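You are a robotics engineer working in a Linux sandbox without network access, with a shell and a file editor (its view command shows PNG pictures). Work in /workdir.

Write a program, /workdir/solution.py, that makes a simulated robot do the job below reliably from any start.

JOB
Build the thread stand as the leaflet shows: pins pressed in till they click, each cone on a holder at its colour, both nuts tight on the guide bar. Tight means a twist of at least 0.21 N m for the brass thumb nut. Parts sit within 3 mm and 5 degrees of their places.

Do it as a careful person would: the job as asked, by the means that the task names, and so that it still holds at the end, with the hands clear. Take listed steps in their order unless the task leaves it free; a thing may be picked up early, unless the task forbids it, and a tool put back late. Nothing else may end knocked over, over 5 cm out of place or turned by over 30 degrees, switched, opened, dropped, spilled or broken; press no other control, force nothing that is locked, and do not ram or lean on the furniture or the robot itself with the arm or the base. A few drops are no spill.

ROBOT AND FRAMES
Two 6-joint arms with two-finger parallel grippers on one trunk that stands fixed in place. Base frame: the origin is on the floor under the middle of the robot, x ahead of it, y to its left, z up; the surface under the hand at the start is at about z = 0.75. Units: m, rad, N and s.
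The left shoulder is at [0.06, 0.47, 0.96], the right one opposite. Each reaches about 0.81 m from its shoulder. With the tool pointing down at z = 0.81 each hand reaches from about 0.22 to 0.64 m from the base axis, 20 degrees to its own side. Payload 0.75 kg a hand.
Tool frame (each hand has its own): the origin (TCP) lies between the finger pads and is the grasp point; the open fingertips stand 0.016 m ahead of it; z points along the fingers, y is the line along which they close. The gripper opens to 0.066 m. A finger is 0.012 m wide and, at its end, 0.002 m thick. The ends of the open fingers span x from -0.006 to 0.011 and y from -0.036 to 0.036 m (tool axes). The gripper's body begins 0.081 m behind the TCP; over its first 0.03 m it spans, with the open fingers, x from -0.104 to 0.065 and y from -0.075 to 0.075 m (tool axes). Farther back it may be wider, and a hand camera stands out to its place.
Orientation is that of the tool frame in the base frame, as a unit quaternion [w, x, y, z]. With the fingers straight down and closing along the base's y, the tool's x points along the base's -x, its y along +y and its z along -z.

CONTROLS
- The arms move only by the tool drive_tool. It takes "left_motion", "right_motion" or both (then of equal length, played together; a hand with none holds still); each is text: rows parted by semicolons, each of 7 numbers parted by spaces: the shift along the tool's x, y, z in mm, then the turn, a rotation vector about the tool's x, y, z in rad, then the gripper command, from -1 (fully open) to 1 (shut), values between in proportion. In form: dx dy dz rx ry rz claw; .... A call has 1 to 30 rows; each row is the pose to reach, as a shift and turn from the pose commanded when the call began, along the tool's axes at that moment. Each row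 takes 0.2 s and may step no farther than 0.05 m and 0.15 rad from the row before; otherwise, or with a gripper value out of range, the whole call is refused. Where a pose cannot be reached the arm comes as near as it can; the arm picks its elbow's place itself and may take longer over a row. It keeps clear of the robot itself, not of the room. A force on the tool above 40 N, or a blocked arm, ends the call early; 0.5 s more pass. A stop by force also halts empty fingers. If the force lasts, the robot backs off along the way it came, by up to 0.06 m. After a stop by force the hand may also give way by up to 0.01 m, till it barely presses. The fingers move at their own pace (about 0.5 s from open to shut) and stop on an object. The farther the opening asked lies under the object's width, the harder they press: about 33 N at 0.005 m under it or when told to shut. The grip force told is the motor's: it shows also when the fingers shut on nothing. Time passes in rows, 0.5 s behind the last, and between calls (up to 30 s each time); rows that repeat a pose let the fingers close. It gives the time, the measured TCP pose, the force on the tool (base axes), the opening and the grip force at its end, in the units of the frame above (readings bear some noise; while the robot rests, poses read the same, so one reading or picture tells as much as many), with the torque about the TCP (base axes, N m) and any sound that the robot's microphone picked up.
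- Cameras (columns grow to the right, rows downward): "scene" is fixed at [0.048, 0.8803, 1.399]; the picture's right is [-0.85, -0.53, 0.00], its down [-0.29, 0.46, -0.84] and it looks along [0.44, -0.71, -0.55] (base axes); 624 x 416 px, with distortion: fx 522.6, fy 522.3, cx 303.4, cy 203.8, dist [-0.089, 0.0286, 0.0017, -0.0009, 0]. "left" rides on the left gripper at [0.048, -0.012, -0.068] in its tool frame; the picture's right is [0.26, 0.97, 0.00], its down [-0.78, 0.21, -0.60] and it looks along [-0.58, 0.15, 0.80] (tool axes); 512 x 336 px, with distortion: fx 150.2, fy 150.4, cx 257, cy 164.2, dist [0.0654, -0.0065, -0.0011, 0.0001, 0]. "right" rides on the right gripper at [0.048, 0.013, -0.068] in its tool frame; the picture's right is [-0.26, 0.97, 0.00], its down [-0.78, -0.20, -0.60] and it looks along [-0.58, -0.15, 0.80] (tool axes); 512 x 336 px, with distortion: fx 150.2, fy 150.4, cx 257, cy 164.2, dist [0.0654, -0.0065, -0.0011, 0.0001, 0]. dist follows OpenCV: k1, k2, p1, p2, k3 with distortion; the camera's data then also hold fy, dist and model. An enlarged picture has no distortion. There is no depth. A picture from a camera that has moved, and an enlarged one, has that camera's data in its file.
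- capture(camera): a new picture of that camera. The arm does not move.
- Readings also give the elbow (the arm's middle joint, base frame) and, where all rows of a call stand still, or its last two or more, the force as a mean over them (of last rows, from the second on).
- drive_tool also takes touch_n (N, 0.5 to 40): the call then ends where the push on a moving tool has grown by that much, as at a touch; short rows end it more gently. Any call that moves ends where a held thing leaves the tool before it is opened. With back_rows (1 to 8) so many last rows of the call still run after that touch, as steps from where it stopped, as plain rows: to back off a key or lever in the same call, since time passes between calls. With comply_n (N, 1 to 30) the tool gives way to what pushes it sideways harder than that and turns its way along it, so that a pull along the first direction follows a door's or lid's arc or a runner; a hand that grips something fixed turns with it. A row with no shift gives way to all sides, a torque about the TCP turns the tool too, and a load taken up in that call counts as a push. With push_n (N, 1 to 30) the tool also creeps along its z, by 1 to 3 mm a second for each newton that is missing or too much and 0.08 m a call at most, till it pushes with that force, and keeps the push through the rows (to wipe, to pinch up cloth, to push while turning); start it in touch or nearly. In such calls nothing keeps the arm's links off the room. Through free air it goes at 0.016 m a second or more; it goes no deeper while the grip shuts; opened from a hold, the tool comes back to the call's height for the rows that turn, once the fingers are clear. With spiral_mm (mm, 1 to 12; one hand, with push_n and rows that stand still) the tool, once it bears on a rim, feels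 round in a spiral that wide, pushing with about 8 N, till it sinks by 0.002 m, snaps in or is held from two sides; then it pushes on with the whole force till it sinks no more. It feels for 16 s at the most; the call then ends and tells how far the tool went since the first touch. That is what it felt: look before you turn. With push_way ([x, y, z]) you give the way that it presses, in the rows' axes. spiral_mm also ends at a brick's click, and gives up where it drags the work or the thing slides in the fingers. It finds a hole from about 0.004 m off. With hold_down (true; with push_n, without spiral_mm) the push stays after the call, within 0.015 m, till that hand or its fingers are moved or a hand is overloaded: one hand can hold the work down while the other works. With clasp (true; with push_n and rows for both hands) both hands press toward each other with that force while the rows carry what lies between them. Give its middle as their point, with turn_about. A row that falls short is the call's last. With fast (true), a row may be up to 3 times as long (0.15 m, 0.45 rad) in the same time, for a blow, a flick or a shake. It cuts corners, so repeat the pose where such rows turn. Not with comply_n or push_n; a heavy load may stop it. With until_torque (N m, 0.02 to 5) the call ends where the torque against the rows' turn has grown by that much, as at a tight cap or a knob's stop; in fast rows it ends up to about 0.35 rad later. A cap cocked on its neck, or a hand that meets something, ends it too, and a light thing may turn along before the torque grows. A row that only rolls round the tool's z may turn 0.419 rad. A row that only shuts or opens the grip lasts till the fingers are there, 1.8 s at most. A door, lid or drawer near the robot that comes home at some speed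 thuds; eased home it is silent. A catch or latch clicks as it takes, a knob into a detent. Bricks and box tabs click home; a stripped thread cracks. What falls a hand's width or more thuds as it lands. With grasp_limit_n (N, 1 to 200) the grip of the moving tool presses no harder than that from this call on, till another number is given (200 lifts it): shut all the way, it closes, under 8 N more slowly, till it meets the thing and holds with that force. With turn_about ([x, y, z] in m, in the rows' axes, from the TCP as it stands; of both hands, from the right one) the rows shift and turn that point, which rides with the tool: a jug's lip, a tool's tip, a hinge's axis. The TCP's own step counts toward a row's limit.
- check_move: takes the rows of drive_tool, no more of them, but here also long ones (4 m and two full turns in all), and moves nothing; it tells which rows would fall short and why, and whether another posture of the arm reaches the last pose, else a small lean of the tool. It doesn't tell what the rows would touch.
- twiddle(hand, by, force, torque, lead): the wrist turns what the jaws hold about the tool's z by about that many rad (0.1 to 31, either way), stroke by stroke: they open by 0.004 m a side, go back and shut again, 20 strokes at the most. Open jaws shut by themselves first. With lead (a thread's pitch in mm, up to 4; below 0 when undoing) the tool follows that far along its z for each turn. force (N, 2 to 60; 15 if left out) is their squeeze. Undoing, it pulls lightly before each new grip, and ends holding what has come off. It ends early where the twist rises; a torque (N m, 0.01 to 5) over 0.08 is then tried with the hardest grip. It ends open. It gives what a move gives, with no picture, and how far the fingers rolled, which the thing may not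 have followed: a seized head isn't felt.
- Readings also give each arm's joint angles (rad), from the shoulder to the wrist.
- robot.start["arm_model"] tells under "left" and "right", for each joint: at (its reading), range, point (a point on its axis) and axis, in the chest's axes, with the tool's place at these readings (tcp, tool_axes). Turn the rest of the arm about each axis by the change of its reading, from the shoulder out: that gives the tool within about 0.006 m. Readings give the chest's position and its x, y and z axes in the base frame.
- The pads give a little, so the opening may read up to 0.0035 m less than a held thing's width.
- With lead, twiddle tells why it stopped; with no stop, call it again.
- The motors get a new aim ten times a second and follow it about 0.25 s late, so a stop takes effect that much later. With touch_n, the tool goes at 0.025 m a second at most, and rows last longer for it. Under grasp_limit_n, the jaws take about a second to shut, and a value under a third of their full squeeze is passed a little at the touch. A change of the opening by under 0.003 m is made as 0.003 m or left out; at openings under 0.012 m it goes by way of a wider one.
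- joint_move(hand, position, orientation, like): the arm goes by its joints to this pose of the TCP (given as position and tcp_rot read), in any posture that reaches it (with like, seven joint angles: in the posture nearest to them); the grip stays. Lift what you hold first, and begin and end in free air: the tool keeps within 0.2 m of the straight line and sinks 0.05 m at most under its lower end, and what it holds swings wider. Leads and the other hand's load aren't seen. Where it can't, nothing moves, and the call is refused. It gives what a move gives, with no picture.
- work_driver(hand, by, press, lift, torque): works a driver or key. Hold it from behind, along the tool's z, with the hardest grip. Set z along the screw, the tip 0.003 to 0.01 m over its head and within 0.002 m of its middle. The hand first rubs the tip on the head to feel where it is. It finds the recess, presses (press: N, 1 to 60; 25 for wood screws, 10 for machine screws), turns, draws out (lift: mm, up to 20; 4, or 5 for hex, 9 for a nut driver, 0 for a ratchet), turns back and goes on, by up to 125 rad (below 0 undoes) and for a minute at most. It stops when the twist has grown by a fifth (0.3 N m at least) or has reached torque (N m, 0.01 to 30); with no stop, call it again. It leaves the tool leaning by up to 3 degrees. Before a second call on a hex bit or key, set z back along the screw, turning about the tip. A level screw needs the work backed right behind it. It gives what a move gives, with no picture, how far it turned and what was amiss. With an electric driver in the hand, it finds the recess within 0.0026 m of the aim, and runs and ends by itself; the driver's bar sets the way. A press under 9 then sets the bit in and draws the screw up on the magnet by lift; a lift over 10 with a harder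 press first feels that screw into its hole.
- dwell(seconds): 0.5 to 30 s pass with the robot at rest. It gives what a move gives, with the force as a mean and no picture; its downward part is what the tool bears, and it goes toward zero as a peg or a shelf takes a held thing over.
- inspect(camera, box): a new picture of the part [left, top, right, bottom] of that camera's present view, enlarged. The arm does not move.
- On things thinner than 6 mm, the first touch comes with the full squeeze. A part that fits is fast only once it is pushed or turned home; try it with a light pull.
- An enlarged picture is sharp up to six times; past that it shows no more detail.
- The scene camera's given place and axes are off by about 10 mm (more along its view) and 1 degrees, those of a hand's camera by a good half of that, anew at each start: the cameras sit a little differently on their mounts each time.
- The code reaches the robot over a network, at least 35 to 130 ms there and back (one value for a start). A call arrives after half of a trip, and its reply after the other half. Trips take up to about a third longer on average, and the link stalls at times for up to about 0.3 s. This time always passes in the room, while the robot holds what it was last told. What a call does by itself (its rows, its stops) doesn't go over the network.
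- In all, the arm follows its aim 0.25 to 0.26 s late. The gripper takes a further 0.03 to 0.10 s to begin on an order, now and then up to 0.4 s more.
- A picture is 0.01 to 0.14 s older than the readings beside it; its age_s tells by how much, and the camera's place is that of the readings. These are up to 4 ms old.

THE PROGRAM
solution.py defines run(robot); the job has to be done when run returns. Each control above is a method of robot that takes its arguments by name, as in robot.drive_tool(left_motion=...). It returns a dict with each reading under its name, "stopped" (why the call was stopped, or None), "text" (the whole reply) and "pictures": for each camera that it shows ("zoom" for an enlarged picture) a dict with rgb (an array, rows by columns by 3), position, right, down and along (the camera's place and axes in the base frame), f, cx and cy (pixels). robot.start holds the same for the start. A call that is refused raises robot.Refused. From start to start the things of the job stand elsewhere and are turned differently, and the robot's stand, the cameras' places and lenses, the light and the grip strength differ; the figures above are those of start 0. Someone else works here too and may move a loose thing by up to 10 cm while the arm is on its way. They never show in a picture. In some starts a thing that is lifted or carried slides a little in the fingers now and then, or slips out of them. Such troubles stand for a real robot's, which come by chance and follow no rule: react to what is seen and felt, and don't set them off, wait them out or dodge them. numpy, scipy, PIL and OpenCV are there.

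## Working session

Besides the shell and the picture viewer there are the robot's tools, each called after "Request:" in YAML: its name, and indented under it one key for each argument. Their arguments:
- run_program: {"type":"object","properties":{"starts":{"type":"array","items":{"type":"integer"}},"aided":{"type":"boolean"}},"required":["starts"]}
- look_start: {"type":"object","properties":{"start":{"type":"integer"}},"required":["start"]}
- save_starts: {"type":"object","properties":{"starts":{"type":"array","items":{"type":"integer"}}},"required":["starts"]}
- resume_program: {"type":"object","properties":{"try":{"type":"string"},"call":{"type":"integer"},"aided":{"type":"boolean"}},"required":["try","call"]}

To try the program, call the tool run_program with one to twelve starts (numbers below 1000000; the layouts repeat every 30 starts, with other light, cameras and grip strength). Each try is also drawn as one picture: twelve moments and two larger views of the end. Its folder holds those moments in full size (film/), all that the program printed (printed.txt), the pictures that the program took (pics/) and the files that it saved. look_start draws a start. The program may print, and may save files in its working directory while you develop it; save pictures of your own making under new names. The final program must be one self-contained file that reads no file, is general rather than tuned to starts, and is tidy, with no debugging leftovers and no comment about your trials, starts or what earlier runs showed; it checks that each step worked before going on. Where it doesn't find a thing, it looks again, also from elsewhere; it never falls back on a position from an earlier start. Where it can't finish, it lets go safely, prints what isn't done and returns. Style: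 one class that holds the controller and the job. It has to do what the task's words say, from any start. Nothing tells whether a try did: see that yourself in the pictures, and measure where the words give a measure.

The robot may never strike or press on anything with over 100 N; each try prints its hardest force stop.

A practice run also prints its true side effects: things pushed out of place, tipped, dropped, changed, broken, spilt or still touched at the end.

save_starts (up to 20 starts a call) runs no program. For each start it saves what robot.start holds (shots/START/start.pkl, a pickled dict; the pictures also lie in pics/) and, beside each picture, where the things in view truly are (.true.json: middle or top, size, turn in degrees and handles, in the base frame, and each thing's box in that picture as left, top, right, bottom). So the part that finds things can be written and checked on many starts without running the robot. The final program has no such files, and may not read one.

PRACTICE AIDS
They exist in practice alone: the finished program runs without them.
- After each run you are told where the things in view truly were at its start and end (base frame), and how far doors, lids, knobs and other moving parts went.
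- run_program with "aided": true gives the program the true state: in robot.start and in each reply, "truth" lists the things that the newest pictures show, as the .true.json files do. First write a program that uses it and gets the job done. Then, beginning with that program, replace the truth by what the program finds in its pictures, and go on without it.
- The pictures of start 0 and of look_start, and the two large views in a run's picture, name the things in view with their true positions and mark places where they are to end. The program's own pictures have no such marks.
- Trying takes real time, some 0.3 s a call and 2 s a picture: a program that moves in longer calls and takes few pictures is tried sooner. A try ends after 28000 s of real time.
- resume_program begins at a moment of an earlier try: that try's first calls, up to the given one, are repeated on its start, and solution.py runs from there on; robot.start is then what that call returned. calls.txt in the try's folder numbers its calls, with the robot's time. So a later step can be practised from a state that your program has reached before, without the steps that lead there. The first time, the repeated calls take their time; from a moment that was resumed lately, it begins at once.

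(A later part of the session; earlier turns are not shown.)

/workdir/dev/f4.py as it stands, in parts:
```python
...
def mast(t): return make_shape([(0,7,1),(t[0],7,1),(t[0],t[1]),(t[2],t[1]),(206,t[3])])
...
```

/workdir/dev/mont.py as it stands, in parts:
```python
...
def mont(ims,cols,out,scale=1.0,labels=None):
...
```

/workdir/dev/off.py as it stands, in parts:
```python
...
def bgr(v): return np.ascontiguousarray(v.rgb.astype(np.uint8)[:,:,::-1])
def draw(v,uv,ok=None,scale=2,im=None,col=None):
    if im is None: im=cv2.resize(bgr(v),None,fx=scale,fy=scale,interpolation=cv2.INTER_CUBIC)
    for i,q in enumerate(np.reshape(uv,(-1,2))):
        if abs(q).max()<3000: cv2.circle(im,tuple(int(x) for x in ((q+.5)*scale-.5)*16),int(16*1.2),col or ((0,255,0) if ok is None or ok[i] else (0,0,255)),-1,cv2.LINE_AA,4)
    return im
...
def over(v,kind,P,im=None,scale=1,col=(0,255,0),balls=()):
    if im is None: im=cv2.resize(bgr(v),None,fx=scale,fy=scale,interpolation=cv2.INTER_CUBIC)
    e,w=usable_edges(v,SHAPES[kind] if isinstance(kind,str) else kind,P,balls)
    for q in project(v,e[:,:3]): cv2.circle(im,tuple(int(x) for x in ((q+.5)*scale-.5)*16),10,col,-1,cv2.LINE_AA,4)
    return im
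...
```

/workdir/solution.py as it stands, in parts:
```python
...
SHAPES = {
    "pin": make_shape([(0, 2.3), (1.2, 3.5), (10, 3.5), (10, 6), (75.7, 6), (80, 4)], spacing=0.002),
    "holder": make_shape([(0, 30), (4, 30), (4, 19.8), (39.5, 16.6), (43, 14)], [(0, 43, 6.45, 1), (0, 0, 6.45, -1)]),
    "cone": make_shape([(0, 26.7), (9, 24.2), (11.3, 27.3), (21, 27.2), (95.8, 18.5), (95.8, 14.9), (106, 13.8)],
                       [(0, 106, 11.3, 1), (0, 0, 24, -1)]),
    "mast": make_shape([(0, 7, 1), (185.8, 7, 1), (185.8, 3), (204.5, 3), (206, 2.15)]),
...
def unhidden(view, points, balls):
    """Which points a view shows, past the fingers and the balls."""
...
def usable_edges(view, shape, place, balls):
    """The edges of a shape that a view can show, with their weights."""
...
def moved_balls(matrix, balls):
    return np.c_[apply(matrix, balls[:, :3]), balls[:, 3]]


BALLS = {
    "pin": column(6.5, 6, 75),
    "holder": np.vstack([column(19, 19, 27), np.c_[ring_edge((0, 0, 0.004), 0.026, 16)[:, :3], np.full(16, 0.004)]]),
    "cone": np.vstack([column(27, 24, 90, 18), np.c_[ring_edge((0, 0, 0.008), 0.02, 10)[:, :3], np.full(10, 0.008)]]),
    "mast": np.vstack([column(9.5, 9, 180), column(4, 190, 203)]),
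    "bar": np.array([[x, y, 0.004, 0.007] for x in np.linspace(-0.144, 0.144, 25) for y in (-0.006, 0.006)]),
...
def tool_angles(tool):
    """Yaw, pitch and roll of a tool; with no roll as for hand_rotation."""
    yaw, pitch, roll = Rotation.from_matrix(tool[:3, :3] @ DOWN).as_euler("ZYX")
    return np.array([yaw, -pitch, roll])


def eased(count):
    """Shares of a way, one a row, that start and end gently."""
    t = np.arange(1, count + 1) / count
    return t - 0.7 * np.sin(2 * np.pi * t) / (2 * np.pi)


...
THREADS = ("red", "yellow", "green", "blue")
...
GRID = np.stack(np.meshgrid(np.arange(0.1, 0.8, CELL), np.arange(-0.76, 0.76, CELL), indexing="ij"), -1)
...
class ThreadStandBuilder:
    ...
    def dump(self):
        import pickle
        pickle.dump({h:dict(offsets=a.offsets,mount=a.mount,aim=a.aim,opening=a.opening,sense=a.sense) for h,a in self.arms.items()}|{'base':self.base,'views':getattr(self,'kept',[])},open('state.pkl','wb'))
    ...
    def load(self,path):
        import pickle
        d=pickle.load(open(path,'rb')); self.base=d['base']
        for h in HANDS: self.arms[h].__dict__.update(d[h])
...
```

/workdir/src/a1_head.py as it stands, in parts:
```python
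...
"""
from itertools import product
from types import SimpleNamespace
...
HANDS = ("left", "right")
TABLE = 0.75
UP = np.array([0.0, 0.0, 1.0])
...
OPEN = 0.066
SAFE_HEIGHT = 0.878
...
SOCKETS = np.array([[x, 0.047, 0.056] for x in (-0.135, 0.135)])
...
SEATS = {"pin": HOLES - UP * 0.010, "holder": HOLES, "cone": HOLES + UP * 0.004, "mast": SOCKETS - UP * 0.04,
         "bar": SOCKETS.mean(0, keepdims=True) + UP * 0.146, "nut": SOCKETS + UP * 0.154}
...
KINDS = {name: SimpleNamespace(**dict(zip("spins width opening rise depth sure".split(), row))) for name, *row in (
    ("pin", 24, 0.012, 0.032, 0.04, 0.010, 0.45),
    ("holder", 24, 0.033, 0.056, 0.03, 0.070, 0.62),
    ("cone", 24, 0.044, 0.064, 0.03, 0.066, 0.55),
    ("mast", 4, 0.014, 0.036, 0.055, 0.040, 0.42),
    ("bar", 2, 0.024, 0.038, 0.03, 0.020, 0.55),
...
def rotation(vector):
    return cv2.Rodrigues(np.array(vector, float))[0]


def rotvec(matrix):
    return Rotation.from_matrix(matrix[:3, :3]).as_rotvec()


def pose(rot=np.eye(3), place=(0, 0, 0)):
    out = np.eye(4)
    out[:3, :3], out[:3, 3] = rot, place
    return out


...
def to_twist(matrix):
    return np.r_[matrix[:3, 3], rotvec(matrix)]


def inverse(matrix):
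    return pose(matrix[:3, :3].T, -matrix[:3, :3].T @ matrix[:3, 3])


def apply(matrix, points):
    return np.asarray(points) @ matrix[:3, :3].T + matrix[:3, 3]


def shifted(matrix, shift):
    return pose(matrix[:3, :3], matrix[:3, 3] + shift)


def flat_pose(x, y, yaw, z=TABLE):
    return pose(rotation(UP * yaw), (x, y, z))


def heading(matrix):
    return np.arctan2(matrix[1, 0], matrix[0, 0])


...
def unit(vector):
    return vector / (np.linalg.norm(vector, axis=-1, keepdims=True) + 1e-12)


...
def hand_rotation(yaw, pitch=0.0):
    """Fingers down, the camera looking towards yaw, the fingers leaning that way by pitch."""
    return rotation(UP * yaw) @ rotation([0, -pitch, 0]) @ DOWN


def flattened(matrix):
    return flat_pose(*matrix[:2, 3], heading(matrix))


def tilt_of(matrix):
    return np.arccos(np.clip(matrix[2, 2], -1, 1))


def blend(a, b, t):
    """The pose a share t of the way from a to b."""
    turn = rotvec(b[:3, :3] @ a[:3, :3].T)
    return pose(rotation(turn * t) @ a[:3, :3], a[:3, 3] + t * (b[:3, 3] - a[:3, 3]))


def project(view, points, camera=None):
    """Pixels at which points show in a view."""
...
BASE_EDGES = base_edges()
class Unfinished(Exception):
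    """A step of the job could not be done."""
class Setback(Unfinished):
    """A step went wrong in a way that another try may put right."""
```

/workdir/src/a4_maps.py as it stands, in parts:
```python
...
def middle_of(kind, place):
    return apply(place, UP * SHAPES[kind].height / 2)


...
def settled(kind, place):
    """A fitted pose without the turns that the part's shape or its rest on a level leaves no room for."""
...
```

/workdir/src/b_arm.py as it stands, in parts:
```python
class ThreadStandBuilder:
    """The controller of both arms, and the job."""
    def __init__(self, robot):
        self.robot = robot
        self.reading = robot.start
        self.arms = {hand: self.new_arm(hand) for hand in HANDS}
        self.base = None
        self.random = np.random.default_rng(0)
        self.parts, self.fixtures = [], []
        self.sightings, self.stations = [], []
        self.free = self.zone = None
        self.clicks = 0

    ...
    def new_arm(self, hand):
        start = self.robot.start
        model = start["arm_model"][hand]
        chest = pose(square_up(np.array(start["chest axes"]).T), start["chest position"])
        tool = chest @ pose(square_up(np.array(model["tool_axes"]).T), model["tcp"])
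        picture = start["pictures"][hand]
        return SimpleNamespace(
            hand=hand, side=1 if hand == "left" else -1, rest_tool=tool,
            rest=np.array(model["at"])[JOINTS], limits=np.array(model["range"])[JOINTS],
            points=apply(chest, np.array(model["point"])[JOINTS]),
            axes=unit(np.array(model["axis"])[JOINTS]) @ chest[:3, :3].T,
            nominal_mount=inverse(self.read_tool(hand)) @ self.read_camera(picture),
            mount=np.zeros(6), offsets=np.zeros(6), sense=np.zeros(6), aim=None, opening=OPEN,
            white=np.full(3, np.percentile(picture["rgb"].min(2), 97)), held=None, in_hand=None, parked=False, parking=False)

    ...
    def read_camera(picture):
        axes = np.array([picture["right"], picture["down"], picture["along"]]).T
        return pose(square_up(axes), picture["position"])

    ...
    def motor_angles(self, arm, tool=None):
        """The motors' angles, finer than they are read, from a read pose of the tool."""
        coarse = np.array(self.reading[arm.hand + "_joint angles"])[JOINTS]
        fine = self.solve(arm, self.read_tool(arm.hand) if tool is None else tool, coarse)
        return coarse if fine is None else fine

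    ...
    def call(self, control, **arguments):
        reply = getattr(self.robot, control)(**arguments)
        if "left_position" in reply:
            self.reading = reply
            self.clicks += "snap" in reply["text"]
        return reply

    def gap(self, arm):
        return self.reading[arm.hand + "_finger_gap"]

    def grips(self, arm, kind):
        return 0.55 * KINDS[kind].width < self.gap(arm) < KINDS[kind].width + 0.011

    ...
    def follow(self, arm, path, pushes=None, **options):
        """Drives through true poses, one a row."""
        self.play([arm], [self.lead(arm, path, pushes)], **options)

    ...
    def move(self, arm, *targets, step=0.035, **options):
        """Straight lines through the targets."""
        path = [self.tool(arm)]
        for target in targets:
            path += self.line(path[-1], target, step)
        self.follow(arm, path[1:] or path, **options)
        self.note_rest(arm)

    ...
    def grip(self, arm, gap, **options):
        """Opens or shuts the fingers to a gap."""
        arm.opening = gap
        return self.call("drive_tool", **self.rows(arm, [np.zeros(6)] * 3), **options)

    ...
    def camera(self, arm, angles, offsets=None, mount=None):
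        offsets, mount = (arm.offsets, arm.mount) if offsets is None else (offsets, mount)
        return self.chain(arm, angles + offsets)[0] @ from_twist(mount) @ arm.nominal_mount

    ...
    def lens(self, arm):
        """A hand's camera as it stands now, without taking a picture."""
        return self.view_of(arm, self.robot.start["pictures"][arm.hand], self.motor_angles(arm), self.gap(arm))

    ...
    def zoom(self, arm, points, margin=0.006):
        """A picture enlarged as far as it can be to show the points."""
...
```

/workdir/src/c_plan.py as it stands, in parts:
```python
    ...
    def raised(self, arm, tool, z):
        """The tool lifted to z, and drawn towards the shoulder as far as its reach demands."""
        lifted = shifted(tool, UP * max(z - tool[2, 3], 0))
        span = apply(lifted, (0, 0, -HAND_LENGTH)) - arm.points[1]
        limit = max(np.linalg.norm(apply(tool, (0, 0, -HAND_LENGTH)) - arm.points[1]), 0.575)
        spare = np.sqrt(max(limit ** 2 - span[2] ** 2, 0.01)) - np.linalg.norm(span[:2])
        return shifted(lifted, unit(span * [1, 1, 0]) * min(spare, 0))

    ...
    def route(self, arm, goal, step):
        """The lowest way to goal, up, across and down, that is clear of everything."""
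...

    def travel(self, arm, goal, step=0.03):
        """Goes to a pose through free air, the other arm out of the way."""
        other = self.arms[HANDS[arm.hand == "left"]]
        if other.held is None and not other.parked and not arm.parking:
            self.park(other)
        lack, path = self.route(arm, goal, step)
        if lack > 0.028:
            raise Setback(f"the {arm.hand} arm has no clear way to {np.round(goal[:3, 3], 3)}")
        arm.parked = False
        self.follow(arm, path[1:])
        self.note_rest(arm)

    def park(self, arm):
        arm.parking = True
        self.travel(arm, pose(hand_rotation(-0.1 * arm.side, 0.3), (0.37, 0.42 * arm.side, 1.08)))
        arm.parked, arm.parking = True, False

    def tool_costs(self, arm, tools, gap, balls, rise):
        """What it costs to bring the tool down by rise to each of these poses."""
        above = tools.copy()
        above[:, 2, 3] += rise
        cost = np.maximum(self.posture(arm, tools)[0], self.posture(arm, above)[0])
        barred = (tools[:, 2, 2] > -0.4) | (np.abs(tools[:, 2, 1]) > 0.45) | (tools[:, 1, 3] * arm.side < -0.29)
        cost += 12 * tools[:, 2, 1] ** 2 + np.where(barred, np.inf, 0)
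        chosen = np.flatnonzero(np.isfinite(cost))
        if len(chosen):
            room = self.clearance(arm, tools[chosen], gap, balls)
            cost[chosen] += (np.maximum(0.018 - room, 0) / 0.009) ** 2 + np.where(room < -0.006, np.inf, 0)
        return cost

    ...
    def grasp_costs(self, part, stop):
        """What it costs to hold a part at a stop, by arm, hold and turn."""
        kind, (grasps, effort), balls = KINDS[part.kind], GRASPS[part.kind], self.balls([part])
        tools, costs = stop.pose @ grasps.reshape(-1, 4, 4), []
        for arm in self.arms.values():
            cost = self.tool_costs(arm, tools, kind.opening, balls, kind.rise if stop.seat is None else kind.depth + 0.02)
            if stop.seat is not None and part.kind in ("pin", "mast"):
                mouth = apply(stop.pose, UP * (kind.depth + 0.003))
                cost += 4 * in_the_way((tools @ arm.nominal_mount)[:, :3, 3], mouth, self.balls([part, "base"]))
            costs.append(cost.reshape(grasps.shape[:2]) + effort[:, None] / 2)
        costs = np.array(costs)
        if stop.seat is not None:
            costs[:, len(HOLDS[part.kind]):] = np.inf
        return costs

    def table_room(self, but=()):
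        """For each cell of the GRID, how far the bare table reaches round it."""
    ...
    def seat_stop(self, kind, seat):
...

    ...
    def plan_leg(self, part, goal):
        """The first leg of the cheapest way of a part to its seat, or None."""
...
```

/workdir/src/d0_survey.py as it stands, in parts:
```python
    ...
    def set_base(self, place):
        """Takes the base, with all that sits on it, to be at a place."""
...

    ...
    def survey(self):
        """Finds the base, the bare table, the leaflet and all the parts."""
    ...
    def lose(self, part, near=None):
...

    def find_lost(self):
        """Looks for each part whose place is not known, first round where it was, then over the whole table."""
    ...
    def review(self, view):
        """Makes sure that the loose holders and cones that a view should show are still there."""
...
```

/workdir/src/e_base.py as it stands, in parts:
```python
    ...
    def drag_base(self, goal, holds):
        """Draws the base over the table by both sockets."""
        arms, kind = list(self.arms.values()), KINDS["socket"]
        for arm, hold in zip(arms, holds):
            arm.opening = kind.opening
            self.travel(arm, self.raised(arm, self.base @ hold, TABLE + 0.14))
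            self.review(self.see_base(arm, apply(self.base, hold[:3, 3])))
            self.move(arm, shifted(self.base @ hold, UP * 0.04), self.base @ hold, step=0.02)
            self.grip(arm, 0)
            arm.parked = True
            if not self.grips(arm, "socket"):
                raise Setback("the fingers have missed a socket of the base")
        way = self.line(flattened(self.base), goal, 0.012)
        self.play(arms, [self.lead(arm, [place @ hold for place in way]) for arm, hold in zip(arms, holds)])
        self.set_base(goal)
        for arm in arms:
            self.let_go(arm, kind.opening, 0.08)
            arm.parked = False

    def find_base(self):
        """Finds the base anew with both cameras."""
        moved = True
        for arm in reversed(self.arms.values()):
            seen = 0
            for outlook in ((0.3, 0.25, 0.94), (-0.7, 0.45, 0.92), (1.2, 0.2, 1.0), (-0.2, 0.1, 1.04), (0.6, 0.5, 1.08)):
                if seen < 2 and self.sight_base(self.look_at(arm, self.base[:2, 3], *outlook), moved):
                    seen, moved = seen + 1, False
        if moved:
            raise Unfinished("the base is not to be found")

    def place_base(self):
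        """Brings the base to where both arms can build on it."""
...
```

```bash
cd /workdir && cat > src/d_handle.py <<'E'

    # ---------------------------------------------------------------- close looks

    def close_view(self, arm, part, guess, margin, span=(0, 1)):
        """A picture of the span of a part's height, as large as it can be."""
        shape = SHAPES[part.kind]
        edge, _ = usable_edges(self.lens(arm), shape, guess, self.balls([part]))
        level = apply(inverse(guess), edge[:, :3])[:, 2] / shape.height
        points = edge[(level > span[0] - 0.01) & (level < span[1] + 0.01), :3]
        return self.zoom(arm, points, margin) if len(points) > 8 else self.view(arm)

    def locate(self, arm, part, spread):
        """Measures where a part lies that is believed to be within about spread of its known pose."""
        view, loose = self.close_view(arm, part, part.pose, 0.004 + 2 * spread), part.kind in ("holder", "cone")
        frame, sink = pose(place=middle_of(part.kind, part.pose)), min(spread, 0.004 if loose else 0.002)
        fits = [fit_shape([view], SHAPES[part.kind], part.pose, frame, (spread, spread, sink, tilt, tilt, tilt + 0.01),
                          self.balls([part])) for tilt in (0.01, 0.1)[:1 + loose]]
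        fit = fits[-1] if fits[-1].share > fits[0].share + 0.05 else fits[0]
        if fit.share < KINDS[part.kind].sure:
            self.lose(part)
            raise Setback(f"a {part.kind} is not where it was")
        part.pose = fit.pose

    def look_in_hand(self, arm, views=None):
        """Measures how the held part lies between the fingers, and returns its pose."""
        part, tool = arm.held, self.tool(arm)
        guess, turn = tool @ arm.in_hand, 2 if part.kind in ("holder", "cone", "nut") else 1
        views = views or [self.close_view(arm, part, guess, 0.008, (0, 0.6 if part.kind == "mast" else 1))]
        best = None
        for slide in (1, 4):
            spread = (0.0015 * slide, 0.0007, 0.0015 * slide, 0.02 * turn, 0.03 * turn * slide, 0.02 * turn)
            fit = fit_shape(views, SHAPES[part.kind], guess, tool, spread, self.balls())
            if best is None or fit.share > best.share + 0.05:
                best = fit
            if best.share > 0.75 and best.strain < 3:
                break
        if best.share > 0.45:
            arm.in_hand = inverse(tool) @ best.pose
        return tool @ arm.in_hand

    def screens(self, arm):
        """The balls that hide things from a hand's camera."""
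        if arm.held is None:
            return self.balls()
        return np.vstack([self.balls(), moved_balls(self.tool(arm) @ arm.in_hand, BALLS[arm.held.kind])])

    def see_base(self, arm, near):
        """Takes the base to be where this camera sees it now, and returns the view."""
        view = self.view(arm)
        for doubt in (1, 2.5):
            fit = fit_base(view, flattened(self.base), pose(place=near),
                           doubt * np.array([0.003, 0.003, 0.002, 0.012, 0.012, 0.02]),
                           (10 * doubt, 6 * doubt, 4, 2, 2), self.screens(arm))
            if fit.count > 25 and fit.share > 0.5:
                self.set_base(fit.pose)
                return view
        self.base_lost = True
        raise Setback("the base is not where it was")

    def see_foot(self, arm, mouth):
        """Measures the held part's foot and the base round a mouth in one close picture."""
        spot, foot = apply(self.base, mouth), self.tool(arm) @ arm.in_hand
        view = self.zoom(arm, np.array([spot, *apply(foot, [(0, 0, 0), (0, 0, 0.04)])]), 0.018)
        self.look_in_hand(arm, [self.view(arm), view] if arm.held.kind == "mast" else [view])
        fit = fit_base(view, self.base, pose(place=spot), (0.001, 0.001, 0, 0, 0, 0.005), (8, 4, 3), self.screens(arm))
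        if fit.count > 5:
            self.set_base(fit.pose)
        return view

    def see_stud(self, arm, tip):
        """Where a stud's tip truly is, in the base's frame."""
        guess = self.base @ pose(place=tip)
        view = self.zoom(arm, apply(guess, [(0, 0, 0), (0, 0, -0.012)]), 0.014)
        held = moved_balls(self.tool(arm) @ arm.in_hand, BALLS["nut"])
        fit = fit_shape([view], SHAPES["stud"], guess, guess, (0.002, 0.002, 0.0003, 0.003, 0.003, 0), held)
        return apply(inverse(self.base), fit.pose[:3, 3]) if fit.share > 0.5 else tip

    # ---------------------------------------------------------------- taking and letting go

    def settle(self, arm, target, within=0.001, tries=2):
        """Moves to a pose, and again if it is not there."""
        for _ in range(tries):
            if np.linalg.norm((self.tool(arm) - target)[:3, 3] * [1, 1, 0.6]) > within:
                self.move(arm, target, step=0.015)

    def hover(self, arm, target, z):
        """A pose at the height z from which the camera sees what is to be taken at target."""
        back = 0.6 * (z - target[2, 3]) * target[:3, 2] * [1, 1, 0] / target[2, 2]
        return self.raised(arm, shifted(target, back), z)

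    def take(self, arm, part, grasp):
        """Grasps a part and lifts it free."""
        kind, planned, balls = KINDS[part.kind], part.pose, moved_balls(part.pose, BALLS[part.kind])
        low = max((balls[:, 2] + balls[:, 3]).max() + 0.035, (planned @ grasp)[2, 3] + 0.05)
        arm.opening = kind.opening
        self.travel(arm, self.hover(arm, planned @ grasp, max(low, SAFE_HEIGHT + 0.018)))
        self.review(self.view(arm) if part.seat is None else self.see_base(arm, planned[:3, 3]))
        self.locate(arm, part, 0.005)
        if low < SAFE_HEIGHT:
            self.move(arm, self.hover(arm, part.pose @ grasp, low))
            self.locate(arm, part, 0.002)
        if np.abs(to_twist(inverse(planned) @ part.pose) / [1, 1, 1, 12, 12, 12]).max() > 0.016:
            part.pose = settled(part.kind, part.pose)
            raise Setback(f"a {part.kind} lies otherwise than it seemed")
        target = part.pose @ grasp
        self.move(arm, self.hover(arm, target, (low + target[2, 3]) / 2), target, step=0.02)
        self.settle(arm, target)
        before = self.tool(arm)
        self.grip(arm, 0)
        if not self.grips(arm, part.kind):
            raise Setback(f"the fingers have missed a {part.kind}")
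        rise = kind.rise if part.seat is None else kind.depth + 0.014
        arm.held, arm.in_hand, part.seat = part, inverse(before) @ part.pose, None
        arm.in_hand[1, 3] -= apply(arm.in_hand, (0, 0, grasp[2, 3]))[1]
        self.move(arm, shifted(self.tool(arm), UP * rise), step=0.012)
        self.look_in_hand(arm)

    def holding(self, arm, place, above=0.0):
        """The tool's pose that puts the held part at a place, or so far above it."""
        return shifted(place, UP * above) @ inverse(arm.in_hand)

    def let_go(self, arm, opening, rise):
        """Eases off, opens the fingers and draws them up."""
        self.move(arm, self.tool(arm))
        if arm.held is not None:
            arm.held.pose, arm.held = self.tool(arm) @ arm.in_hand, None
        self.grip(arm, opening)
        self.move(arm, self.hover(arm, self.tool(arm), self.tool(arm)[2, 3] + rise), step=0.02)

    def set_down(self, arm, place):
        """Puts the held part on the table."""
        part = arm.held
        self.travel(arm, self.holding(arm, place, 0.03))
        self.look_in_hand(arm)
        self.move(arm, self.holding(arm, place, 0.005), self.holding(arm, place, -0.002), step=0.008)
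        self.let_go(arm, KINDS[part.kind].opening, 0.06)
        part.pose = settled(part.kind, shifted(place, (part.pose - place)[:3, 3] * [1, 1, 0]))
        self.locate(arm, part, 0.003)
        part.pose = settled(part.kind, part.pose)

    # ---------------------------------------------------------------- starting parts into their seats

    def peck(self, arm, target, depth):
        """Lifts the tool a little, brings it over target and lowers it lightly. Returns how far it sank."""
        here, heights = self.tool(arm), np.arange(0.005, -depth - 1e-4, -0.001)
        path = [shifted(here, UP * (target[2, 3] + 0.004 - here[2, 3]))] + [shifted(target, UP * z) for z in heights]
        self.follow(arm, path, pushes=np.r_[np.zeros(len(path) - 2), 1, 2])
        return target[2, 3] - self.tool(arm)[2, 3]

    def enter_pin(self, arm, seat):
        """Pecks at a hole with the held pin, seeing each time by how much it has missed."""
        mouth = shifted(seat, UP * KINDS["pin"].depth)
        self.travel(arm, self.holding(arm, self.base @ mouth, 0.014))
        self.see_base(arm, apply(self.base, mouth[:3, 3]))
        self.see_foot(arm, mouth[:3, 3])
        self.move(arm, self.holding(arm, self.base @ mouth, 0.007))
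        self.see_foot(arm, mouth[:3, 3])
        lead = np.zeros(3)
        for attempt in range(14):
            scatter = self.random.normal(size=3) * [1, 1, 0] * 0.0001 * max(attempt - 3, 0)
            self.peck(arm, shifted(self.holding(arm, self.base @ mouth), lead + scatter), 0.003)
            eye = self.see_foot(arm, mouth[:3, 3]).pose[:3, 3]
            foot, spot = apply(self.tool(arm), arm.in_hand[:3, 3]), apply(self.base, mouth[:3, 3])
            if foot[2] < spot[2] - 0.0014 and np.linalg.norm((foot - spot)[:2]) < 0.0025:
                return
            lead -= 0.5 * (eye + (foot - eye) * (spot[2] - eye[2]) / (foot[2] - eye[2]) - spot - scatter)
        raise Setback("a pin does not find its hole")

    def enter_over(self, arm, seat):
        """Starts the held holder or cone over a pin, or the held nut over a stud."""
        kind = arm.held.kind
        tip = shifted(seat, UP * KINDS[kind].depth)
        self.travel(arm, self.holding(arm, self.base @ tip, 0.034 if kind == "nut" else 0.014))
        self.see_base(arm, apply(self.base, tip[:3, 3]))
        self.look_in_hand(arm)
        if kind == "nut":
            tip[:3, 3] = self.see_stud(arm, tip[:3, 3])
        self.move(arm, self.holding(arm, self.base @ tip, 0.006), step=0.015)
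        for attempt in range(12):
            scatter = self.random.normal(size=3) * [1, 1, 0] * min(0.0004 * attempt, 0.0018)
            self.peck(arm, shifted(self.holding(arm, self.base @ tip), scatter), 0.006)
            if (self.look_in_hand(arm) - self.base @ tip)[2, 3] < -0.003:
                return
        raise Setback(f"a {kind} does not go on")

    def enter_mast(self, arm, seat):
        """Dips one corner of the held mast into a socket, draws it to the walls, and rights the mast."""
        mouth = seat[:3, 3] + UP * KINDS["mast"].depth
        towards = np.sign(apply(inverse(self.base @ pose(place=mouth)), arm.points[1])) * [1, 1, 0]

        def leaning(degrees, short, z):
            rot = rotation(np.cross(UP, towards) * np.radians(degrees))
            foot = mouth + towards * (0.0073 - short / 1000) + UP * z / 1000 - rot @ (towards * 0.007)
            return self.holding(arm, self.base @ pose(rot @ seat[:3, :3], foot))

        def sunk(degrees):
            return leaning(degrees, 0, 0)[2, 3] - self.tool(arm)[2, 3]

        self.travel(arm, leaning(7, 8, 14))
        self.see_base(arm, apply(self.base, mouth))
        for _ in range(5):
            self.see_foot(arm, mouth)
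            self.move(arm, leaning(7, 10, 6))
            self.follow(arm, [leaning(7, 2.5 + 2 * z, z) for z in (3.5, 3, 2.5, 2)])
            self.see_foot(arm, mouth)
            self.follow(arm, [leaning(7, max(2.5 + 2 * z, -2.4), z) for z in (*np.arange(1, -2.6, -0.5), -3.5, -4.5, -5.5, -6)])
            self.see_foot(arm, mouth)
            if sunk(7) > 0.0012:
                self.follow(arm, [leaning(7 * (1 - t), 2 * t - 1.7, -6 - 6 * t) for t in np.linspace(0.1, 1, 10)])
                if sunk(0) > 0.007:
                    return
            self.move(arm, shifted(self.tool(arm), UP * 0.018))
        raise Setback("a mast does not go into its socket")

    def enter_bar(self, arm, seat):
        """Pecks with the held bar until each of its holes is on a stud."""
        tips, on = SEATS["nut"] + UP * KINDS["nut"].depth, np.zeros(2, bool)

        def lying(ends):
            along = unit(ends[1] - ends[0])
            across = unit(np.cross(UP, along))
            rot = np.c_[along, across, np.cross(along, across)] @ seat[:3, :3]
            return self.holding(arm, self.base @ pose(rot, ends.mean(0)))

        self.travel(arm, lying(tips + UP * 0.015))
        self.see_base(arm, apply(self.base, tips.mean(0)))
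        self.look_in_hand(arm)
        for attempt in range(40):
            spots = tips + self.random.normal(size=(2, 3)) * [1, 1, 0] * min(0.0002 * attempt, 0.0012) * ~on[:, None]
            spots[:, 0] = tips[:, 0] + (spots - tips)[:, 0].sum() / np.sqrt(2 - on.sum())
            path = [lying(spots + UP * np.where(on, -8, z)[:, None] / 1000) for z in (5, 5, 4, 3, 2, 1, -1, -3, -5)]
            self.follow(arm, [shifted(path[0], (self.tool(arm) - path[0])[:3, 3] * [1, 1, 0])] + path)
            ends = apply(inverse(self.base) @ self.look_in_hand(arm) @ pose(seat[:3, :3].T), SOCKETS * [1, 0, 0])
            on = (ends - tips)[:, 2] < -0.0025
            if on.all():
                return
        raise Setback("the bar does not go on the studs")

    # ---------------------------------------------------------------- bringing parts home

    def lower(self, arm, seat):
        """Slides the held part down to its seat."""
        if arm.held.kind == "cone":
            self.move(arm, self.holding(arm, self.base @ seat, 0.012), step=0.012)
            self.see_base(arm, apply(self.base, seat[:3, 3]))
            self.look_in_hand(arm)
            self.settle(arm, self.holding(arm, self.base @ seat, 0.004), 0.0008, 3)
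        for beyond in (0.002, 0.006, 0.01):
            self.move(arm, self.holding(arm, self.base @ seat, -beyond), step=0.008)
            if (self.look_in_hand(arm) - self.base @ seat)[2, 3] < 0.002:
                return
        raise Setback(f"a {arm.held.kind} sticks above its seat")

    def push_pin(self, arm, seat):
        """Pushes the held pin into its hole as hard as the grip bears. Returns whether it clicked."""
        clicks, start = self.clicks, self.tool(arm)
        end = shifted(start, UP * (self.holding(arm, self.base @ seat) - start)[2, 3])
        self.follow(arm, [blend(start, end, t) for t in np.linspace(0.15, 1, 7)], pushes=np.linspace(2, 8, 7))
        if self.clicks == clicks:
            self.follow(arm, [end] * 5, pushes=np.linspace(9, 15, 5))
        return self.clicks > clicks

    def press_pin(self, arm, part, seat):
        """Presses a pin home with the tips of the shut fingers."""
        clicks, rot = self.clicks, self.tool(arm)[:3, :3]
        tip = rot @ [np.clip(-20 * rot[2, 0], -1, 1) * 0.005, 0, 0.016]
        self.grip(arm, 0)
        for force in (24, 30, 34):
            top = apply(self.base @ seat, UP * SHAPES["pin"].height)
            self.move(arm, pose(rot, top - tip + UP * 0.02))
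            self.see_base(arm, top)
            self.locate(arm, part, 0.002)
            top = apply(part.pose, UP * SHAPES["pin"].height)
            self.move(arm, pose(rot, top - tip + UP * 0.003), step=0.01)
            self.settle(arm, pose(rot, top - tip + UP * 0.003))
            for low, high in ((0, 14), (16, force)):
                if self.clicks == clicks:
                    self.follow(arm, [pose(rot, top - tip - UP * 0.002)] * 8, pushes=np.linspace(low, high, 8))
            self.move(arm, pose(rot, top - tip + UP * 0.003), pose(rot, top - tip + UP * 0.03), step=0.015)
            if self.clicks > clicks:
                return
        raise Setback("a pin does not click")

    def tighten(self, part, seat):
        """Spins a nut down its stud until it is tight."""
        place, balls = self.base @ seat, self.balls([part])
        tools = np.array([pose(hand_rotation(yaw), place[:3, 3] + UP * 0.025) for yaw in np.arange(24) * np.pi / 12])
        costs = np.array([self.tool_costs(arm, tools, KINDS["nut"].opening, balls, 0.035) for arm in self.arms.values()])
        hand, yaw = np.unravel_index(costs.argmin(), costs.shape)
        arm, rot, tight = self.arms[HANDS[hand]], tools[yaw, :3, :3], False
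        for _ in range(9):
            arm.opening = KINDS["nut"].opening
            self.travel(arm, pose(rot, part.pose[:3, 3] + UP * 0.055))
            self.see_base(arm, part.pose[:3, 3])
            self.locate(arm, part, 0.002)
            if tight and (part.pose - self.base @ seat)[2, 3] < 0.0025:
                return
            target = pose(rot, part.pose[:3, 3] + UP * 0.0225)
            self.move(arm, target, step=0.015)
            self.settle(arm, target)
            reply = self.call("twiddle", hand=arm.hand, by=20, force=15, torque=0.3, lead=1.0)
            tight, arm.aim, arm.opening = "torque asked for" in reply["text"], None, OPEN
            part.pose = shifted(part.pose, -UP * 0.001)
            clear, roll = shifted(self.tool(arm), UP * 0.03), self.motor_angles(arm)[5]
            self.move(arm, clear)
            self.follow(arm, [clear @ pose(rotation(-UP * roll * t)) for t in eased(int(abs(roll) / 0.09) + 1)])
        raise Setback("a nut does not come tight")
E
cat > src/f_job.py <<'E'

    # ---------------------------------------------------------------- the job

    def recover(self):
        """After a setback: notes what the fingers have lost, and lifts the hands clear."""
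        for arm in self.arms.values():
            if arm.held is not None and not self.grips(arm, arm.held.kind):
                self.lose(arm.held, self.tool(arm)[:3, 3])
                arm.held = None
            if arm.parked:
                continue
            if arm.held is None:
                self.grip(arm, min(self.gap(arm) + 0.02, OPEN))
            with suppress(Setback):
                self.move(arm, self.raised(arm, self.tool(arm), min(self.tool(arm)[2, 3] + 0.08, 1.06)), step=0.015)

    def put_away(self, arm):
        """Puts what a hand holds down on a bare spot of the table."""
        room = np.minimum(self.table_room(), 0.06) - 0.05 * np.linalg.norm(GRID - (0.4, 0.25 * arm.side), axis=2)
        place = flat_pose(*GRID.reshape(-1, 2)[room.argmax()], heading(self.tool(arm) @ arm.in_hand))
        self.set_down(arm, place)

    def mount(self, arm, seat, index, final):
        """Puts the held part into a seat, to stay there if final."""
        part = arm.held
        enter = {"pin": self.enter_pin, "mast": self.enter_mast, "bar": self.enter_bar}.get(part.kind, self.enter_over)
        enter(arm, seat)
        clicked = part.kind == "pin" and final and self.push_pin(arm, seat)
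        if part.kind not in ("pin", "nut"):
            self.lower(arm, seat)
        self.let_go(arm, KINDS[part.kind].opening, 0.042 if part.kind != "mast" else 0.095)
        part.seat, part.done = index, clicked
        if part.kind in ("pin", "nut"):
            height = 0 if clicked else KINDS[part.kind].depth - (0.003 if part.kind == "pin" else 0.0055)
            part.pose = self.base @ shifted(seat, UP * height)
            if part.kind == "pin" and final and not clicked:
                self.press_pin(arm, part, seat)
                part.pose, part.done = self.base @ seat, True
        else:
            part.pose = self.base @ seat
            part.done = self.sits_well(arm, part, seat) and final

    def sits_well(self, arm, part, seat):
        """Looks whether a part that has been let go sits in its seat."""
        self.see_base(arm, part.pose[:3, 3])
        self.locate(arm, part, 0.002)
        off = inverse(self.base @ seat) @ part.pose
        return np.linalg.norm(off[:2, 3]) < 0.0025 + 0.002 * (part.kind != "cone") and off[2, 3] < 0.004 and tilt_of(off) < 0.06

    def next_part(self, kind, index):
        """The part that is easiest to bring to a seat."""
        parts = [part for part in self.parts if part.kind == kind and not part.done
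                 and (kind != "cone" or part.colour == THREADS[index])]
        put = self.grasp_costs(parts[0], self.seat_stop(kind, index)).min(2)

        def ease(part):
            take = self.grasp_costs(part, SimpleNamespace(pose=part.pose, seat=None)).min(2)
            return part.seat != index, part.seat is None, min((take + put).min(), 20 + take.min())

        return min(parts, key=ease)

    def advance(self, kind, index):
        """Does the next thing towards filling a seat."""
        part = self.next_part(kind, index)
        if kind == "nut" and part.seat == index:
            self.tighten(part, pose(place=SEATS[kind][index]))
            part.done = True
            return
        leg = self.plan_leg(part, self.seat_stop(kind, index))
        if leg is None:
            raise Unfinished(f"a {kind} is out of reach")
        seat = inverse(self.base) @ leg.pose
        self.take(leg.arm, part, leg.grasp)
        for tries_left in (2, 1, 0):
            try:
                if leg.seat is None:
                    return self.set_down(leg.arm, leg.pose)
                return self.mount(leg.arm, seat, leg.seat, leg.seat == index)
            except Setback:
                self.recover()
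                if leg.arm.held is None:
                    return
                if not tries_left:
                    self.put_away(leg.arm)

    def fill(self, kind, index):
        """Fills one seat, putting right what goes wrong on the way."""
        for _ in range(12):
            try:
                if self.base_lost:
                    self.find_base()
                self.find_lost()
                self.advance(kind, index)
            except Setback:
                self.recover()
            if any(part.done and part.kind == kind and part.seat == index for part in self.parts):
                return
        raise Unfinished(f"a {kind} could not be fitted")

    def build(self):
        self.survey()
        self.place_base()
        for kind, seats in SEATS.items():
            side = 1 if kind in ("holder", "cone") else -1
            for index in np.argsort(side * apply(self.base, seats)[:, 1]):
                self.fill(kind, index)
        for arm in self.arms.values():
            self.park(arm)
E
python3 - <<'E'
p='/workdir/src/c_plan.py'; t=open(p).read()
t=t.replace('''    def travel(self, arm, goal, step=0.03):
        """Goes to a pose through free air, the other arm out of the way."""
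        other = self.arms[HANDS[arm.hand == "left"]]
        if other.held is None and not other.parked and not arm.parking:
            self.park(other)
        lack, path = self.route(arm, goal, step)
''','''    def travel(self, arm, goal, alone=True):
        """Goes to a pose through free air; if alone, with the other arm out of the way."""
        if alone:
            self.park(self.arms[HANDS[arm.hand == "left"]])
        lack, path = self.route(arm, goal, 0.03)
''')
a=t.index("    def park(self, arm):"); b=t.index("    def tool_costs")
t=t[:a]+'''    def park(self, arm):
        if not arm.parked:
            self.travel(arm, pose(hand_rotation(-0.1 * arm.side, 0.3), (0.37, 0.42 * arm.side, 1.08)), alone=False)
            arm.parked = True

'''+t[b:]
open(p,'w').write(t)
p='/workdir/src/b_arm.py'; t=open(p).read()
t=t.replace(", parked=False, parking=False)",", parked=False)").replace("        self.base = None\n","        self.base, self.base_lost = None, False\n")
open(p,'w').write(t)
p='/workdir/src/d0_survey.py'; t=open(p).read()
t=t.replace('''        for arm in self.arms.values():
            arm.parked = True
''','')
open(p,'w').write(t)
p='/workdir/src/e_base.py'; t=open(p).read()
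t=t.replace("self.travel(arm, self.raised(arm, self.base @ hold, TABLE + 0.14))","self.travel(arm, self.hover(arm, self.base @ hold, SAFE_HEIGHT + 0.018), alone=arm is arms[0])")
t=t.replace("self.move(arm, shifted(self.base @ hold, UP * 0.04), self.base @ hold, step=0.02)","self.move(arm, self.hover(arm, self.base @ hold, TABLE + 0.085), self.base @ hold, step=0.02)")
t=t.replace("            arm.parked = True\n","").replace("            arm.parked = False\n","")
t=t.replace('''            raise Unfinished("the base is not to be found")
''','''            raise Unfinished("the base is not to be found")
        self.base_lost = False
''')
open(p,'w').write(t)
p='/workdir/src/a1_head.py'; t=open(p).read()
t=t.replace("from itertools import product","from contextlib import suppress\nfrom itertools import product")
open(p,'w').write(t)
E
cp dev/t_common.py old/; cp dev/t_run.py old/
cat > dev/t_common.py <<'E'
    # ---- dev only
    def log(self,*a):
        print(f"{self.reading['time']:.0f} c{self.ncalls}",*a,file=LOG,flush=True)
    def state(self,arm,msg='',ref=None):
        t=self.tool(arm); L=self.reading; h=arm.hand
        if ref is None: s=f'{_r(t[:3,3]*1000)}'
        else: s=f'err {_r((t[:3,3]-ref[:3,3])*1000)} {_r(np.degrees(rotvec(t[:3,:3]@ref[:3,:3].T)))}'
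        self.log(msg,s,'F',_r(self.force(arm),0),'gap',L[h+'_finger_gap'])
    def keep(self,v,tag='',**kw):
        n=self.nkept=getattr(self,'nkept',0)+1
        import pickle,os; os.makedirs('k',exist_ok=True)
        def cp(v):
            d={k:x for k,x in v.__dict__.items() if k not in('distances','fingers','rgb','colours','picture','arm')}
            return SimpleNamespace(**d,hand=v.arm.hand if hasattr(v,'arm') else 'scene',jpg=cv2.imencode('.jpg',v.rgb.astype(np.uint8),[1,97,cv2.IMWRITE_JPEG_SAMPLING_FACTOR,cv2.IMWRITE_JPEG_SAMPLING_FACTOR_444])[1])
        V=v if isinstance(v,list) else [v]
        pickle.dump(dict(views=[cp(u) for u in V],tag=tag,**kw),open(f'k/{n}.pkl','wb')); return n
    def scene(self,P,half=52,tag='scene'):
        st=self.robot.start['pictures']['scene']
        v=SimpleNamespace(f=st['f'],fy=st['fy'],cx=st['cx'],cy=st['cy'],dist=st['dist'],pose=self.read_camera(st))
        u=project(v,np.array(P)); u=np.clip(u,[half,half*.66],[624-half,416-half*.66])
        p=self.robot.inspect(camera='scene',box=[int(x) for x in (u[0]-half,u[1]-half*.66,u[0]+half,u[1]+half*.66)])['pictures']['zoom']
        return self.keep(SimpleNamespace(rgb=p['rgb'].astype(np.float32),f=p['f'],fy=p['f'],cx=p['cx'],cy=p['cy'],dist=np.zeros(5),pose=self.read_camera(p)),tag)
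    def checkpoint(self):
        import pickle,os; os.makedirs('cp',exist_ok=True)
        d={k:v for k,v in self.__dict__.items() if k not in('robot','reading')}
        d['sightings']=[(SimpleNamespace(**{k:x for k,x in v.__dict__.items() if k not in('distances','fingers','rgb','colours','picture')}),f,i) for v,f,i in self.sightings]
        pickle.dump(d,open(f'cp/{self.ncalls}.pkl','wb'))
    def of(self,kind): return [p for p in self.parts if p.kind==kind]
E
cat > dev/t_run.py <<'E'

def _r(a,n=1): return '['+' '.join(f'{x:.{n}f}' for x in np.ravel(a))+']'
def _P(P): return 'None' if P is None else f'{_r(P[:3,3]*1000)} ax {_r(np.degrees(P[:2,2]))} yaw {np.degrees(heading(P)):.0f}'
_fit=fit_shape; _fitb=fit_base; S=None; LOG=None
def fit_shape(views,shape,guess,frame,spread,balls=(),**kw):
    f=_fit(views,shape,guess,frame,spread,balls,**kw); kind=[k for k in SHAPES if SHAPES[k] is shape][0]
    if views and sys._getframe(1).f_code.co_name!='find':
        n=S.keep(list(views),kind,fit=(kind,guess,frame,spread,np.array(balls,np.float32),f))
        S.log(f'      #{n} {kind}',_P(f.pose),f'sh {f.share:.2f} n {f.count:.0f} st {f.strain:.1f} mv',_r((f.pose[:3,3]-guess[:3,3])*1000))
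    return f
def fit_base(view,guess,frame,spread,reaches,balls=()):
    f=_fitb(view,guess,frame,spread,reaches,balls); n=S.keep(view,'base',base=(guess,frame,spread,reaches,np.array(balls,np.float32),f))
    S.log(f'      #{n} base n {f.count} sh {f.share:.2f} mv',_r(to_twist(inverse(frame)@f.pose@inverse(guess)@frame)*[1000,1000,1000,57,57,57])); return f
def _wrap(name,before=None,after=None):
    old=getattr(ThreadStandBuilder,name)
    def new(self,*a,**k):
        if before: before(self,*a,**k)
        r=old(self,*a,**k)
        if after: after(self,r,*a,**k)
        return r
    setattr(ThreadStandBuilder,name,new)
def _say(s,*a): s.log(*a); print(f"{s.reading['time']:.0f} c{s.ncalls}",*a)
_wrap('move',after=lambda s,r,arm,*T,**k: s.state(arm,'    move',T[-1]))
_wrap('travel',after=lambda s,r,arm,T,*a,**k: s.state(arm,f'    travel {arm.hand} {_r(T[:3,3],3)} {_r(np.degrees(tool_angles(T)),0)}',T))
_wrap('grip',after=lambda s,r,arm,*T,**k: s.state(arm,'    grip'))
_wrap('peck',after=lambda s,r,arm,T,d: s.state(arm,f'   peck {r*1000:.1f}',T))
_wrap('advance',before=lambda s,k,i: (s.checkpoint(),s.log('ADVANCE',k,i)))
_wrap('place_base',before=lambda s: (s.checkpoint(),[s.log(' part',p.kind,p.colour,_P(p.pose)) for p in s.parts],s.log('base',_P(s.base))),after=lambda s,r: s.log('BASE',_P(s.base)))
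_wrap('best_station',after=lambda s,r: s.log('STATION',_P(r[0]),r[1] and [_r(np.degrees(tool_angles(s.base@h)),0) for h in r[1]]))
_wrap('plan_leg',after=lambda s,r,p,g: s.log(' LEG',p.kind,_P(p.pose),r and f'cost {r.cost:.1f} {r.arm.hand} grasp {r.grasp[2,3]*1000:.0f} {_r(np.degrees(tool_angles(p.pose@r.grasp)),0)} to {r.seat} {_P(r.pose)}'))
_wrap('sits_well',after=lambda s,r,arm,p,seat: s.log('  SITS',p.kind,r,_P(inverse(s.base@seat)@p.pose)))
_wrap('push_pin',after=lambda s,r,arm,seat: s.state(arm,f'  PUSH {r}',s.holding(arm,s.base@seat)))
_wrap('find',after=lambda s,r,v,kind,col,*a: s.log('  FIND',kind,col,[_P(p) for p in r]))
_wrap('calibrate',after=lambda s,r: s.log('   calib',_P(s.base)))
_wrap('call',after=lambda s,r,c,**k: (lambda e: e and s.log('   reply',c,e))([l for l in r['text'].split('\n') if not l.startswith(('left_','right_','chest','time')) and 'joints allow' not in l]))
def _init(self,*a):
    Exception.__init__(self,*a); _say(S,'!!',type(self).__name__,*a)
Unfinished.__init__=_init
class _Counter:
    def __init__(s,robot,start): s._r=robot; s.start=start; s.Refused=robot.Refused
    def __getattr__(s,name):
        f=getattr(s._r,name)
        def g(**k): S.ncalls+=1; return f(**k)
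        return g
import sys
def run(robot):
    global S,LOG
    import time,traceback,pickle; t0=time.time(); np.set_printoptions(suppress=True,linewidth=200); LOG=open('log.txt','w')
    now=start=robot.start
    if 'RESUME' in globals(): start=pickle.load(open(f'/workdir/runs/{RESUME[0]}/start.pkl','rb'))
    pickle.dump(start,open('start.pkl','wb'))
    S=s=ThreadStandBuilder(_Counter(robot,start)); s.ncalls=0
    if 'RESUME' in globals():
        s.__dict__.update(pickle.load(open(f'/workdir/runs/{RESUME[0]}/cp/{RESUME[1]}.pkl','rb'))); s.reading=now
        if 'left_position' not in now: s.reading=start; s.call('dwell',seconds=0.5)
    try: main(s,s.arms['right'],s.arms['left'])
    except Exception: print(traceback.format_exc()[-900:]); s.log(traceback.format_exc())
    s.checkpoint(); print('done',{k:sum(p.done for p in s.of(k)) for k in SEATS},'wall',int(time.time()-t0),'cpu',int(time.process_time()),'sim',s.reading['time'])
E
cat > dev/full.py <<'E'
def main(s,R,Lf):
    if not s.parts: s.survey()
    if not any(p.seat is not None for p in s.parts): s.place_base()
    for kind, seats in SEATS.items():
        side = 1 if kind in ("holder", "cone") else -1
        for index in np.argsort(side * apply(s.base, seats)[:, 1]):
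            if not any(p.done and p.kind==kind and p.seat==index for p in s.parts): s.fill(kind, index)
        if kind==globals().get('STOP'): break
    for arm in s.arms.values(): s.park(arm)
E
cat > dev/show.py <<'E'
import sys; sys.path.insert(0,'/workdir/dev')
from off import *
ims=[];lab=[]
for i in eval(sys.argv[2]):
    d=load_kept(sys.argv[1],i); v=d['views'][-1]; im=bgr(v)
    if len(sys.argv)<6:
        if 'fit' in d: over(v,d['fit'][0],d['fit'][5].pose,im,balls=d['fit'][4])
        if 'base' in d:
            P=apply(d['base'][5].pose,BASE_EDGES[:,:3]); draw(v,project(v,P[unhidden(v,P,d['base'][4])]),scale=1,im=im,col=(0,0,255))
            if d['base'][5].count: draw(v,d['base'][5].pixels,scale=1,im=im)
    ims.append(im); lab.append(f"{i} {d['tag']}")
mont(ims,int(sys.argv[3]) if len(sys.argv)>3 else 3,'/workdir/v/a.png',float(sys.argv[4]) if len(sys.argv)>4 else 1,lab)
E
cat >> dev/off.py <<'E'
def load_kept(run,i):
    d=pickle.load(open(f'{run}/k/{i}.pkl','rb'))
    for v in d['views']: v.rgb=cv2.imdecode(v.jpg,1).astype(np.float32)
    return d
def load_cp(run,c):
    class F: start=pickle.load(open(f'{run}/start.pkl','rb'))
    s=ThreadStandBuilder(F); s.__dict__.update(pickle.load(open(f'{run}/cp/{c}.pkl','rb'))); s.clear_of_robot=lambda *a:True; return s
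def of(s,k): return [p for p in s.parts if p.kind==k]
E
cat > mk.sh <<'E'
#!/bin/bash
# usage: mk.sh dev/eN.py ["python settings"]
cd /workdir; (cat $(ls src/*.py | grep -v '/z') dev/t_common.py; echo "$2"; cat $1 dev/t_run.py) > solution.py; python3 -m py_compile solution.py; python3 -m pyflakes solution.py 2>/dev/null | head
E
./mk.sh dev/full.py "STOP='cone'"; df -h /workdir | tail -1; du -sh runs
```

```text
/dev/vda        252G  2.2G   80G   3% /
639M	runs
```

Request:
run_program:
  starts: [18]

```text
start 18: the program ran to its end; ended at 474 s after 353 calls; force stops 0; side effects: none; picture: runs/037_start18/film.png
truly, at the start (base frame, m): thread stand base middle [0.391, -0.046, 0.778], turned -89.0 degrees; cone holder middle [0.24, 0.175, 0.779], turned -90.0 degrees; red thread cone middle [0.347, 0.267, 0.811], turned -46.0 degrees; cone holder middle [0.32, 0.175, 0.779], turned -90.0 degrees; yellow thread cone middle [0.24, 0.265, 0.811], turned -90.0 degrees; cone holder middle [0.4, 0.175, 0.779], turned -90.0 degrees; green thread cone middle [0.516, 0.321, 0.807], turned 74.0 degrees; cone holder middle [0.517, 0.168, 0.779], turned -2.0 degrees; blue thread cone middle [0.244, 0.367, 0.803], turned 16.0 degrees; square mast middle [0.323, -0.5, 0.861], turned -96.0 degrees; square mast middle [0.317, -0.563, 0.861], turned -96.0 degrees; thread guide bar middle [0.224, -0.425, 0.772], turned -96.0 degrees; spool pin middle [0.343, -0.305, 0.8], turned -96.0 degrees; spool pin middle [0.339, -0.349, 0.8], turned -96.0 degrees; spool pin middle [0.334, -0.394, 0.8], turned -96.0 degrees; spool pin middle [0.329, -0.439, 0.8], turned -96.0 degrees
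truly, at the end (base frame, m): thread stand base middle [0.391, -0.05, 0.778], turned -90.0 degrees; cone holder middle [0.24, 0.175, 0.779], turned -90.0 degrees; red thread cone middle [0.347, 0.267, 0.811], turned -46.0 degrees; cone holder middle [0.378, -0.158, 0.787], turned 15.0 degrees; yellow thread cone middle [0.24, 0.265, 0.811], turned -90.0 degrees; cone holder middle [0.378, -0.014, 0.787], turned -176.0 degrees; green thread cone middle [0.516, 0.321, 0.807], turned 74.0 degrees; cone holder middle [0.378, -0.086, 0.787], turned 2.0 degrees; blue thread cone middle [0.244, 0.367, 0.803], turned 16.0 degrees; square mast middle [0.323, -0.5, 0.861], turned -96.0 degrees; square mast middle [0.317, -0.563, 0.861], turned -96.0 degrees; thread guide bar middle [0.224, -0.425, 0.772], turned -96.0 degrees; spool pin middle [0.377, 0.058, 0.796], turned -122.0 degrees; spool pin middle [0.377, -0.014, 0.796], turned -127.0 degrees; spool pin middle [0.378, -0.086, 0.796], turned 49.0 degrees; spool pin middle [0.378, -0.158, 0.796], turned 163.0 degrees
297 c209 !! Setback a pin does not click
354 c254 !! Setback a pin does not find its hole
474 c353 !! Unfinished a holder is out of reach
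Traceback (most recent call last):
  File "solution.py", line 1945, in run
    try: main(s,s.arms['right'],s.arms['left'])
         ~~~~^^^^^^^^^^^^^^^^^^^^^^^^^^^^^^^^^^
  File "solution.py", line 1887, in main
    if not any(p.done and p.kind==kind and p.seat==index for p in s.parts): s.fill(kind, index)
                                                                            ~~~~~~^^^^^^^^^^^^^
  File "solution.py", line 1836, in fill
    self.advance(kind, index)
    ~~~~~~~~~~~~^^^^^^^^^^^^^
  File "solution.py", line 1907, in new
    r=old(self,*a,**k)
  File "solution.py", line 1814, in advance
    raise Unfinished(f"a {kind} is out of reach")
<run_path>.Unfinished: a holder is out of reach

done {'pin': 4, 'holder': np.int64(3), 'cone': 0, 'mast': 0, 'bar': 0, 'nut': 0} wall 630 cpu 33 sim 473.7
```

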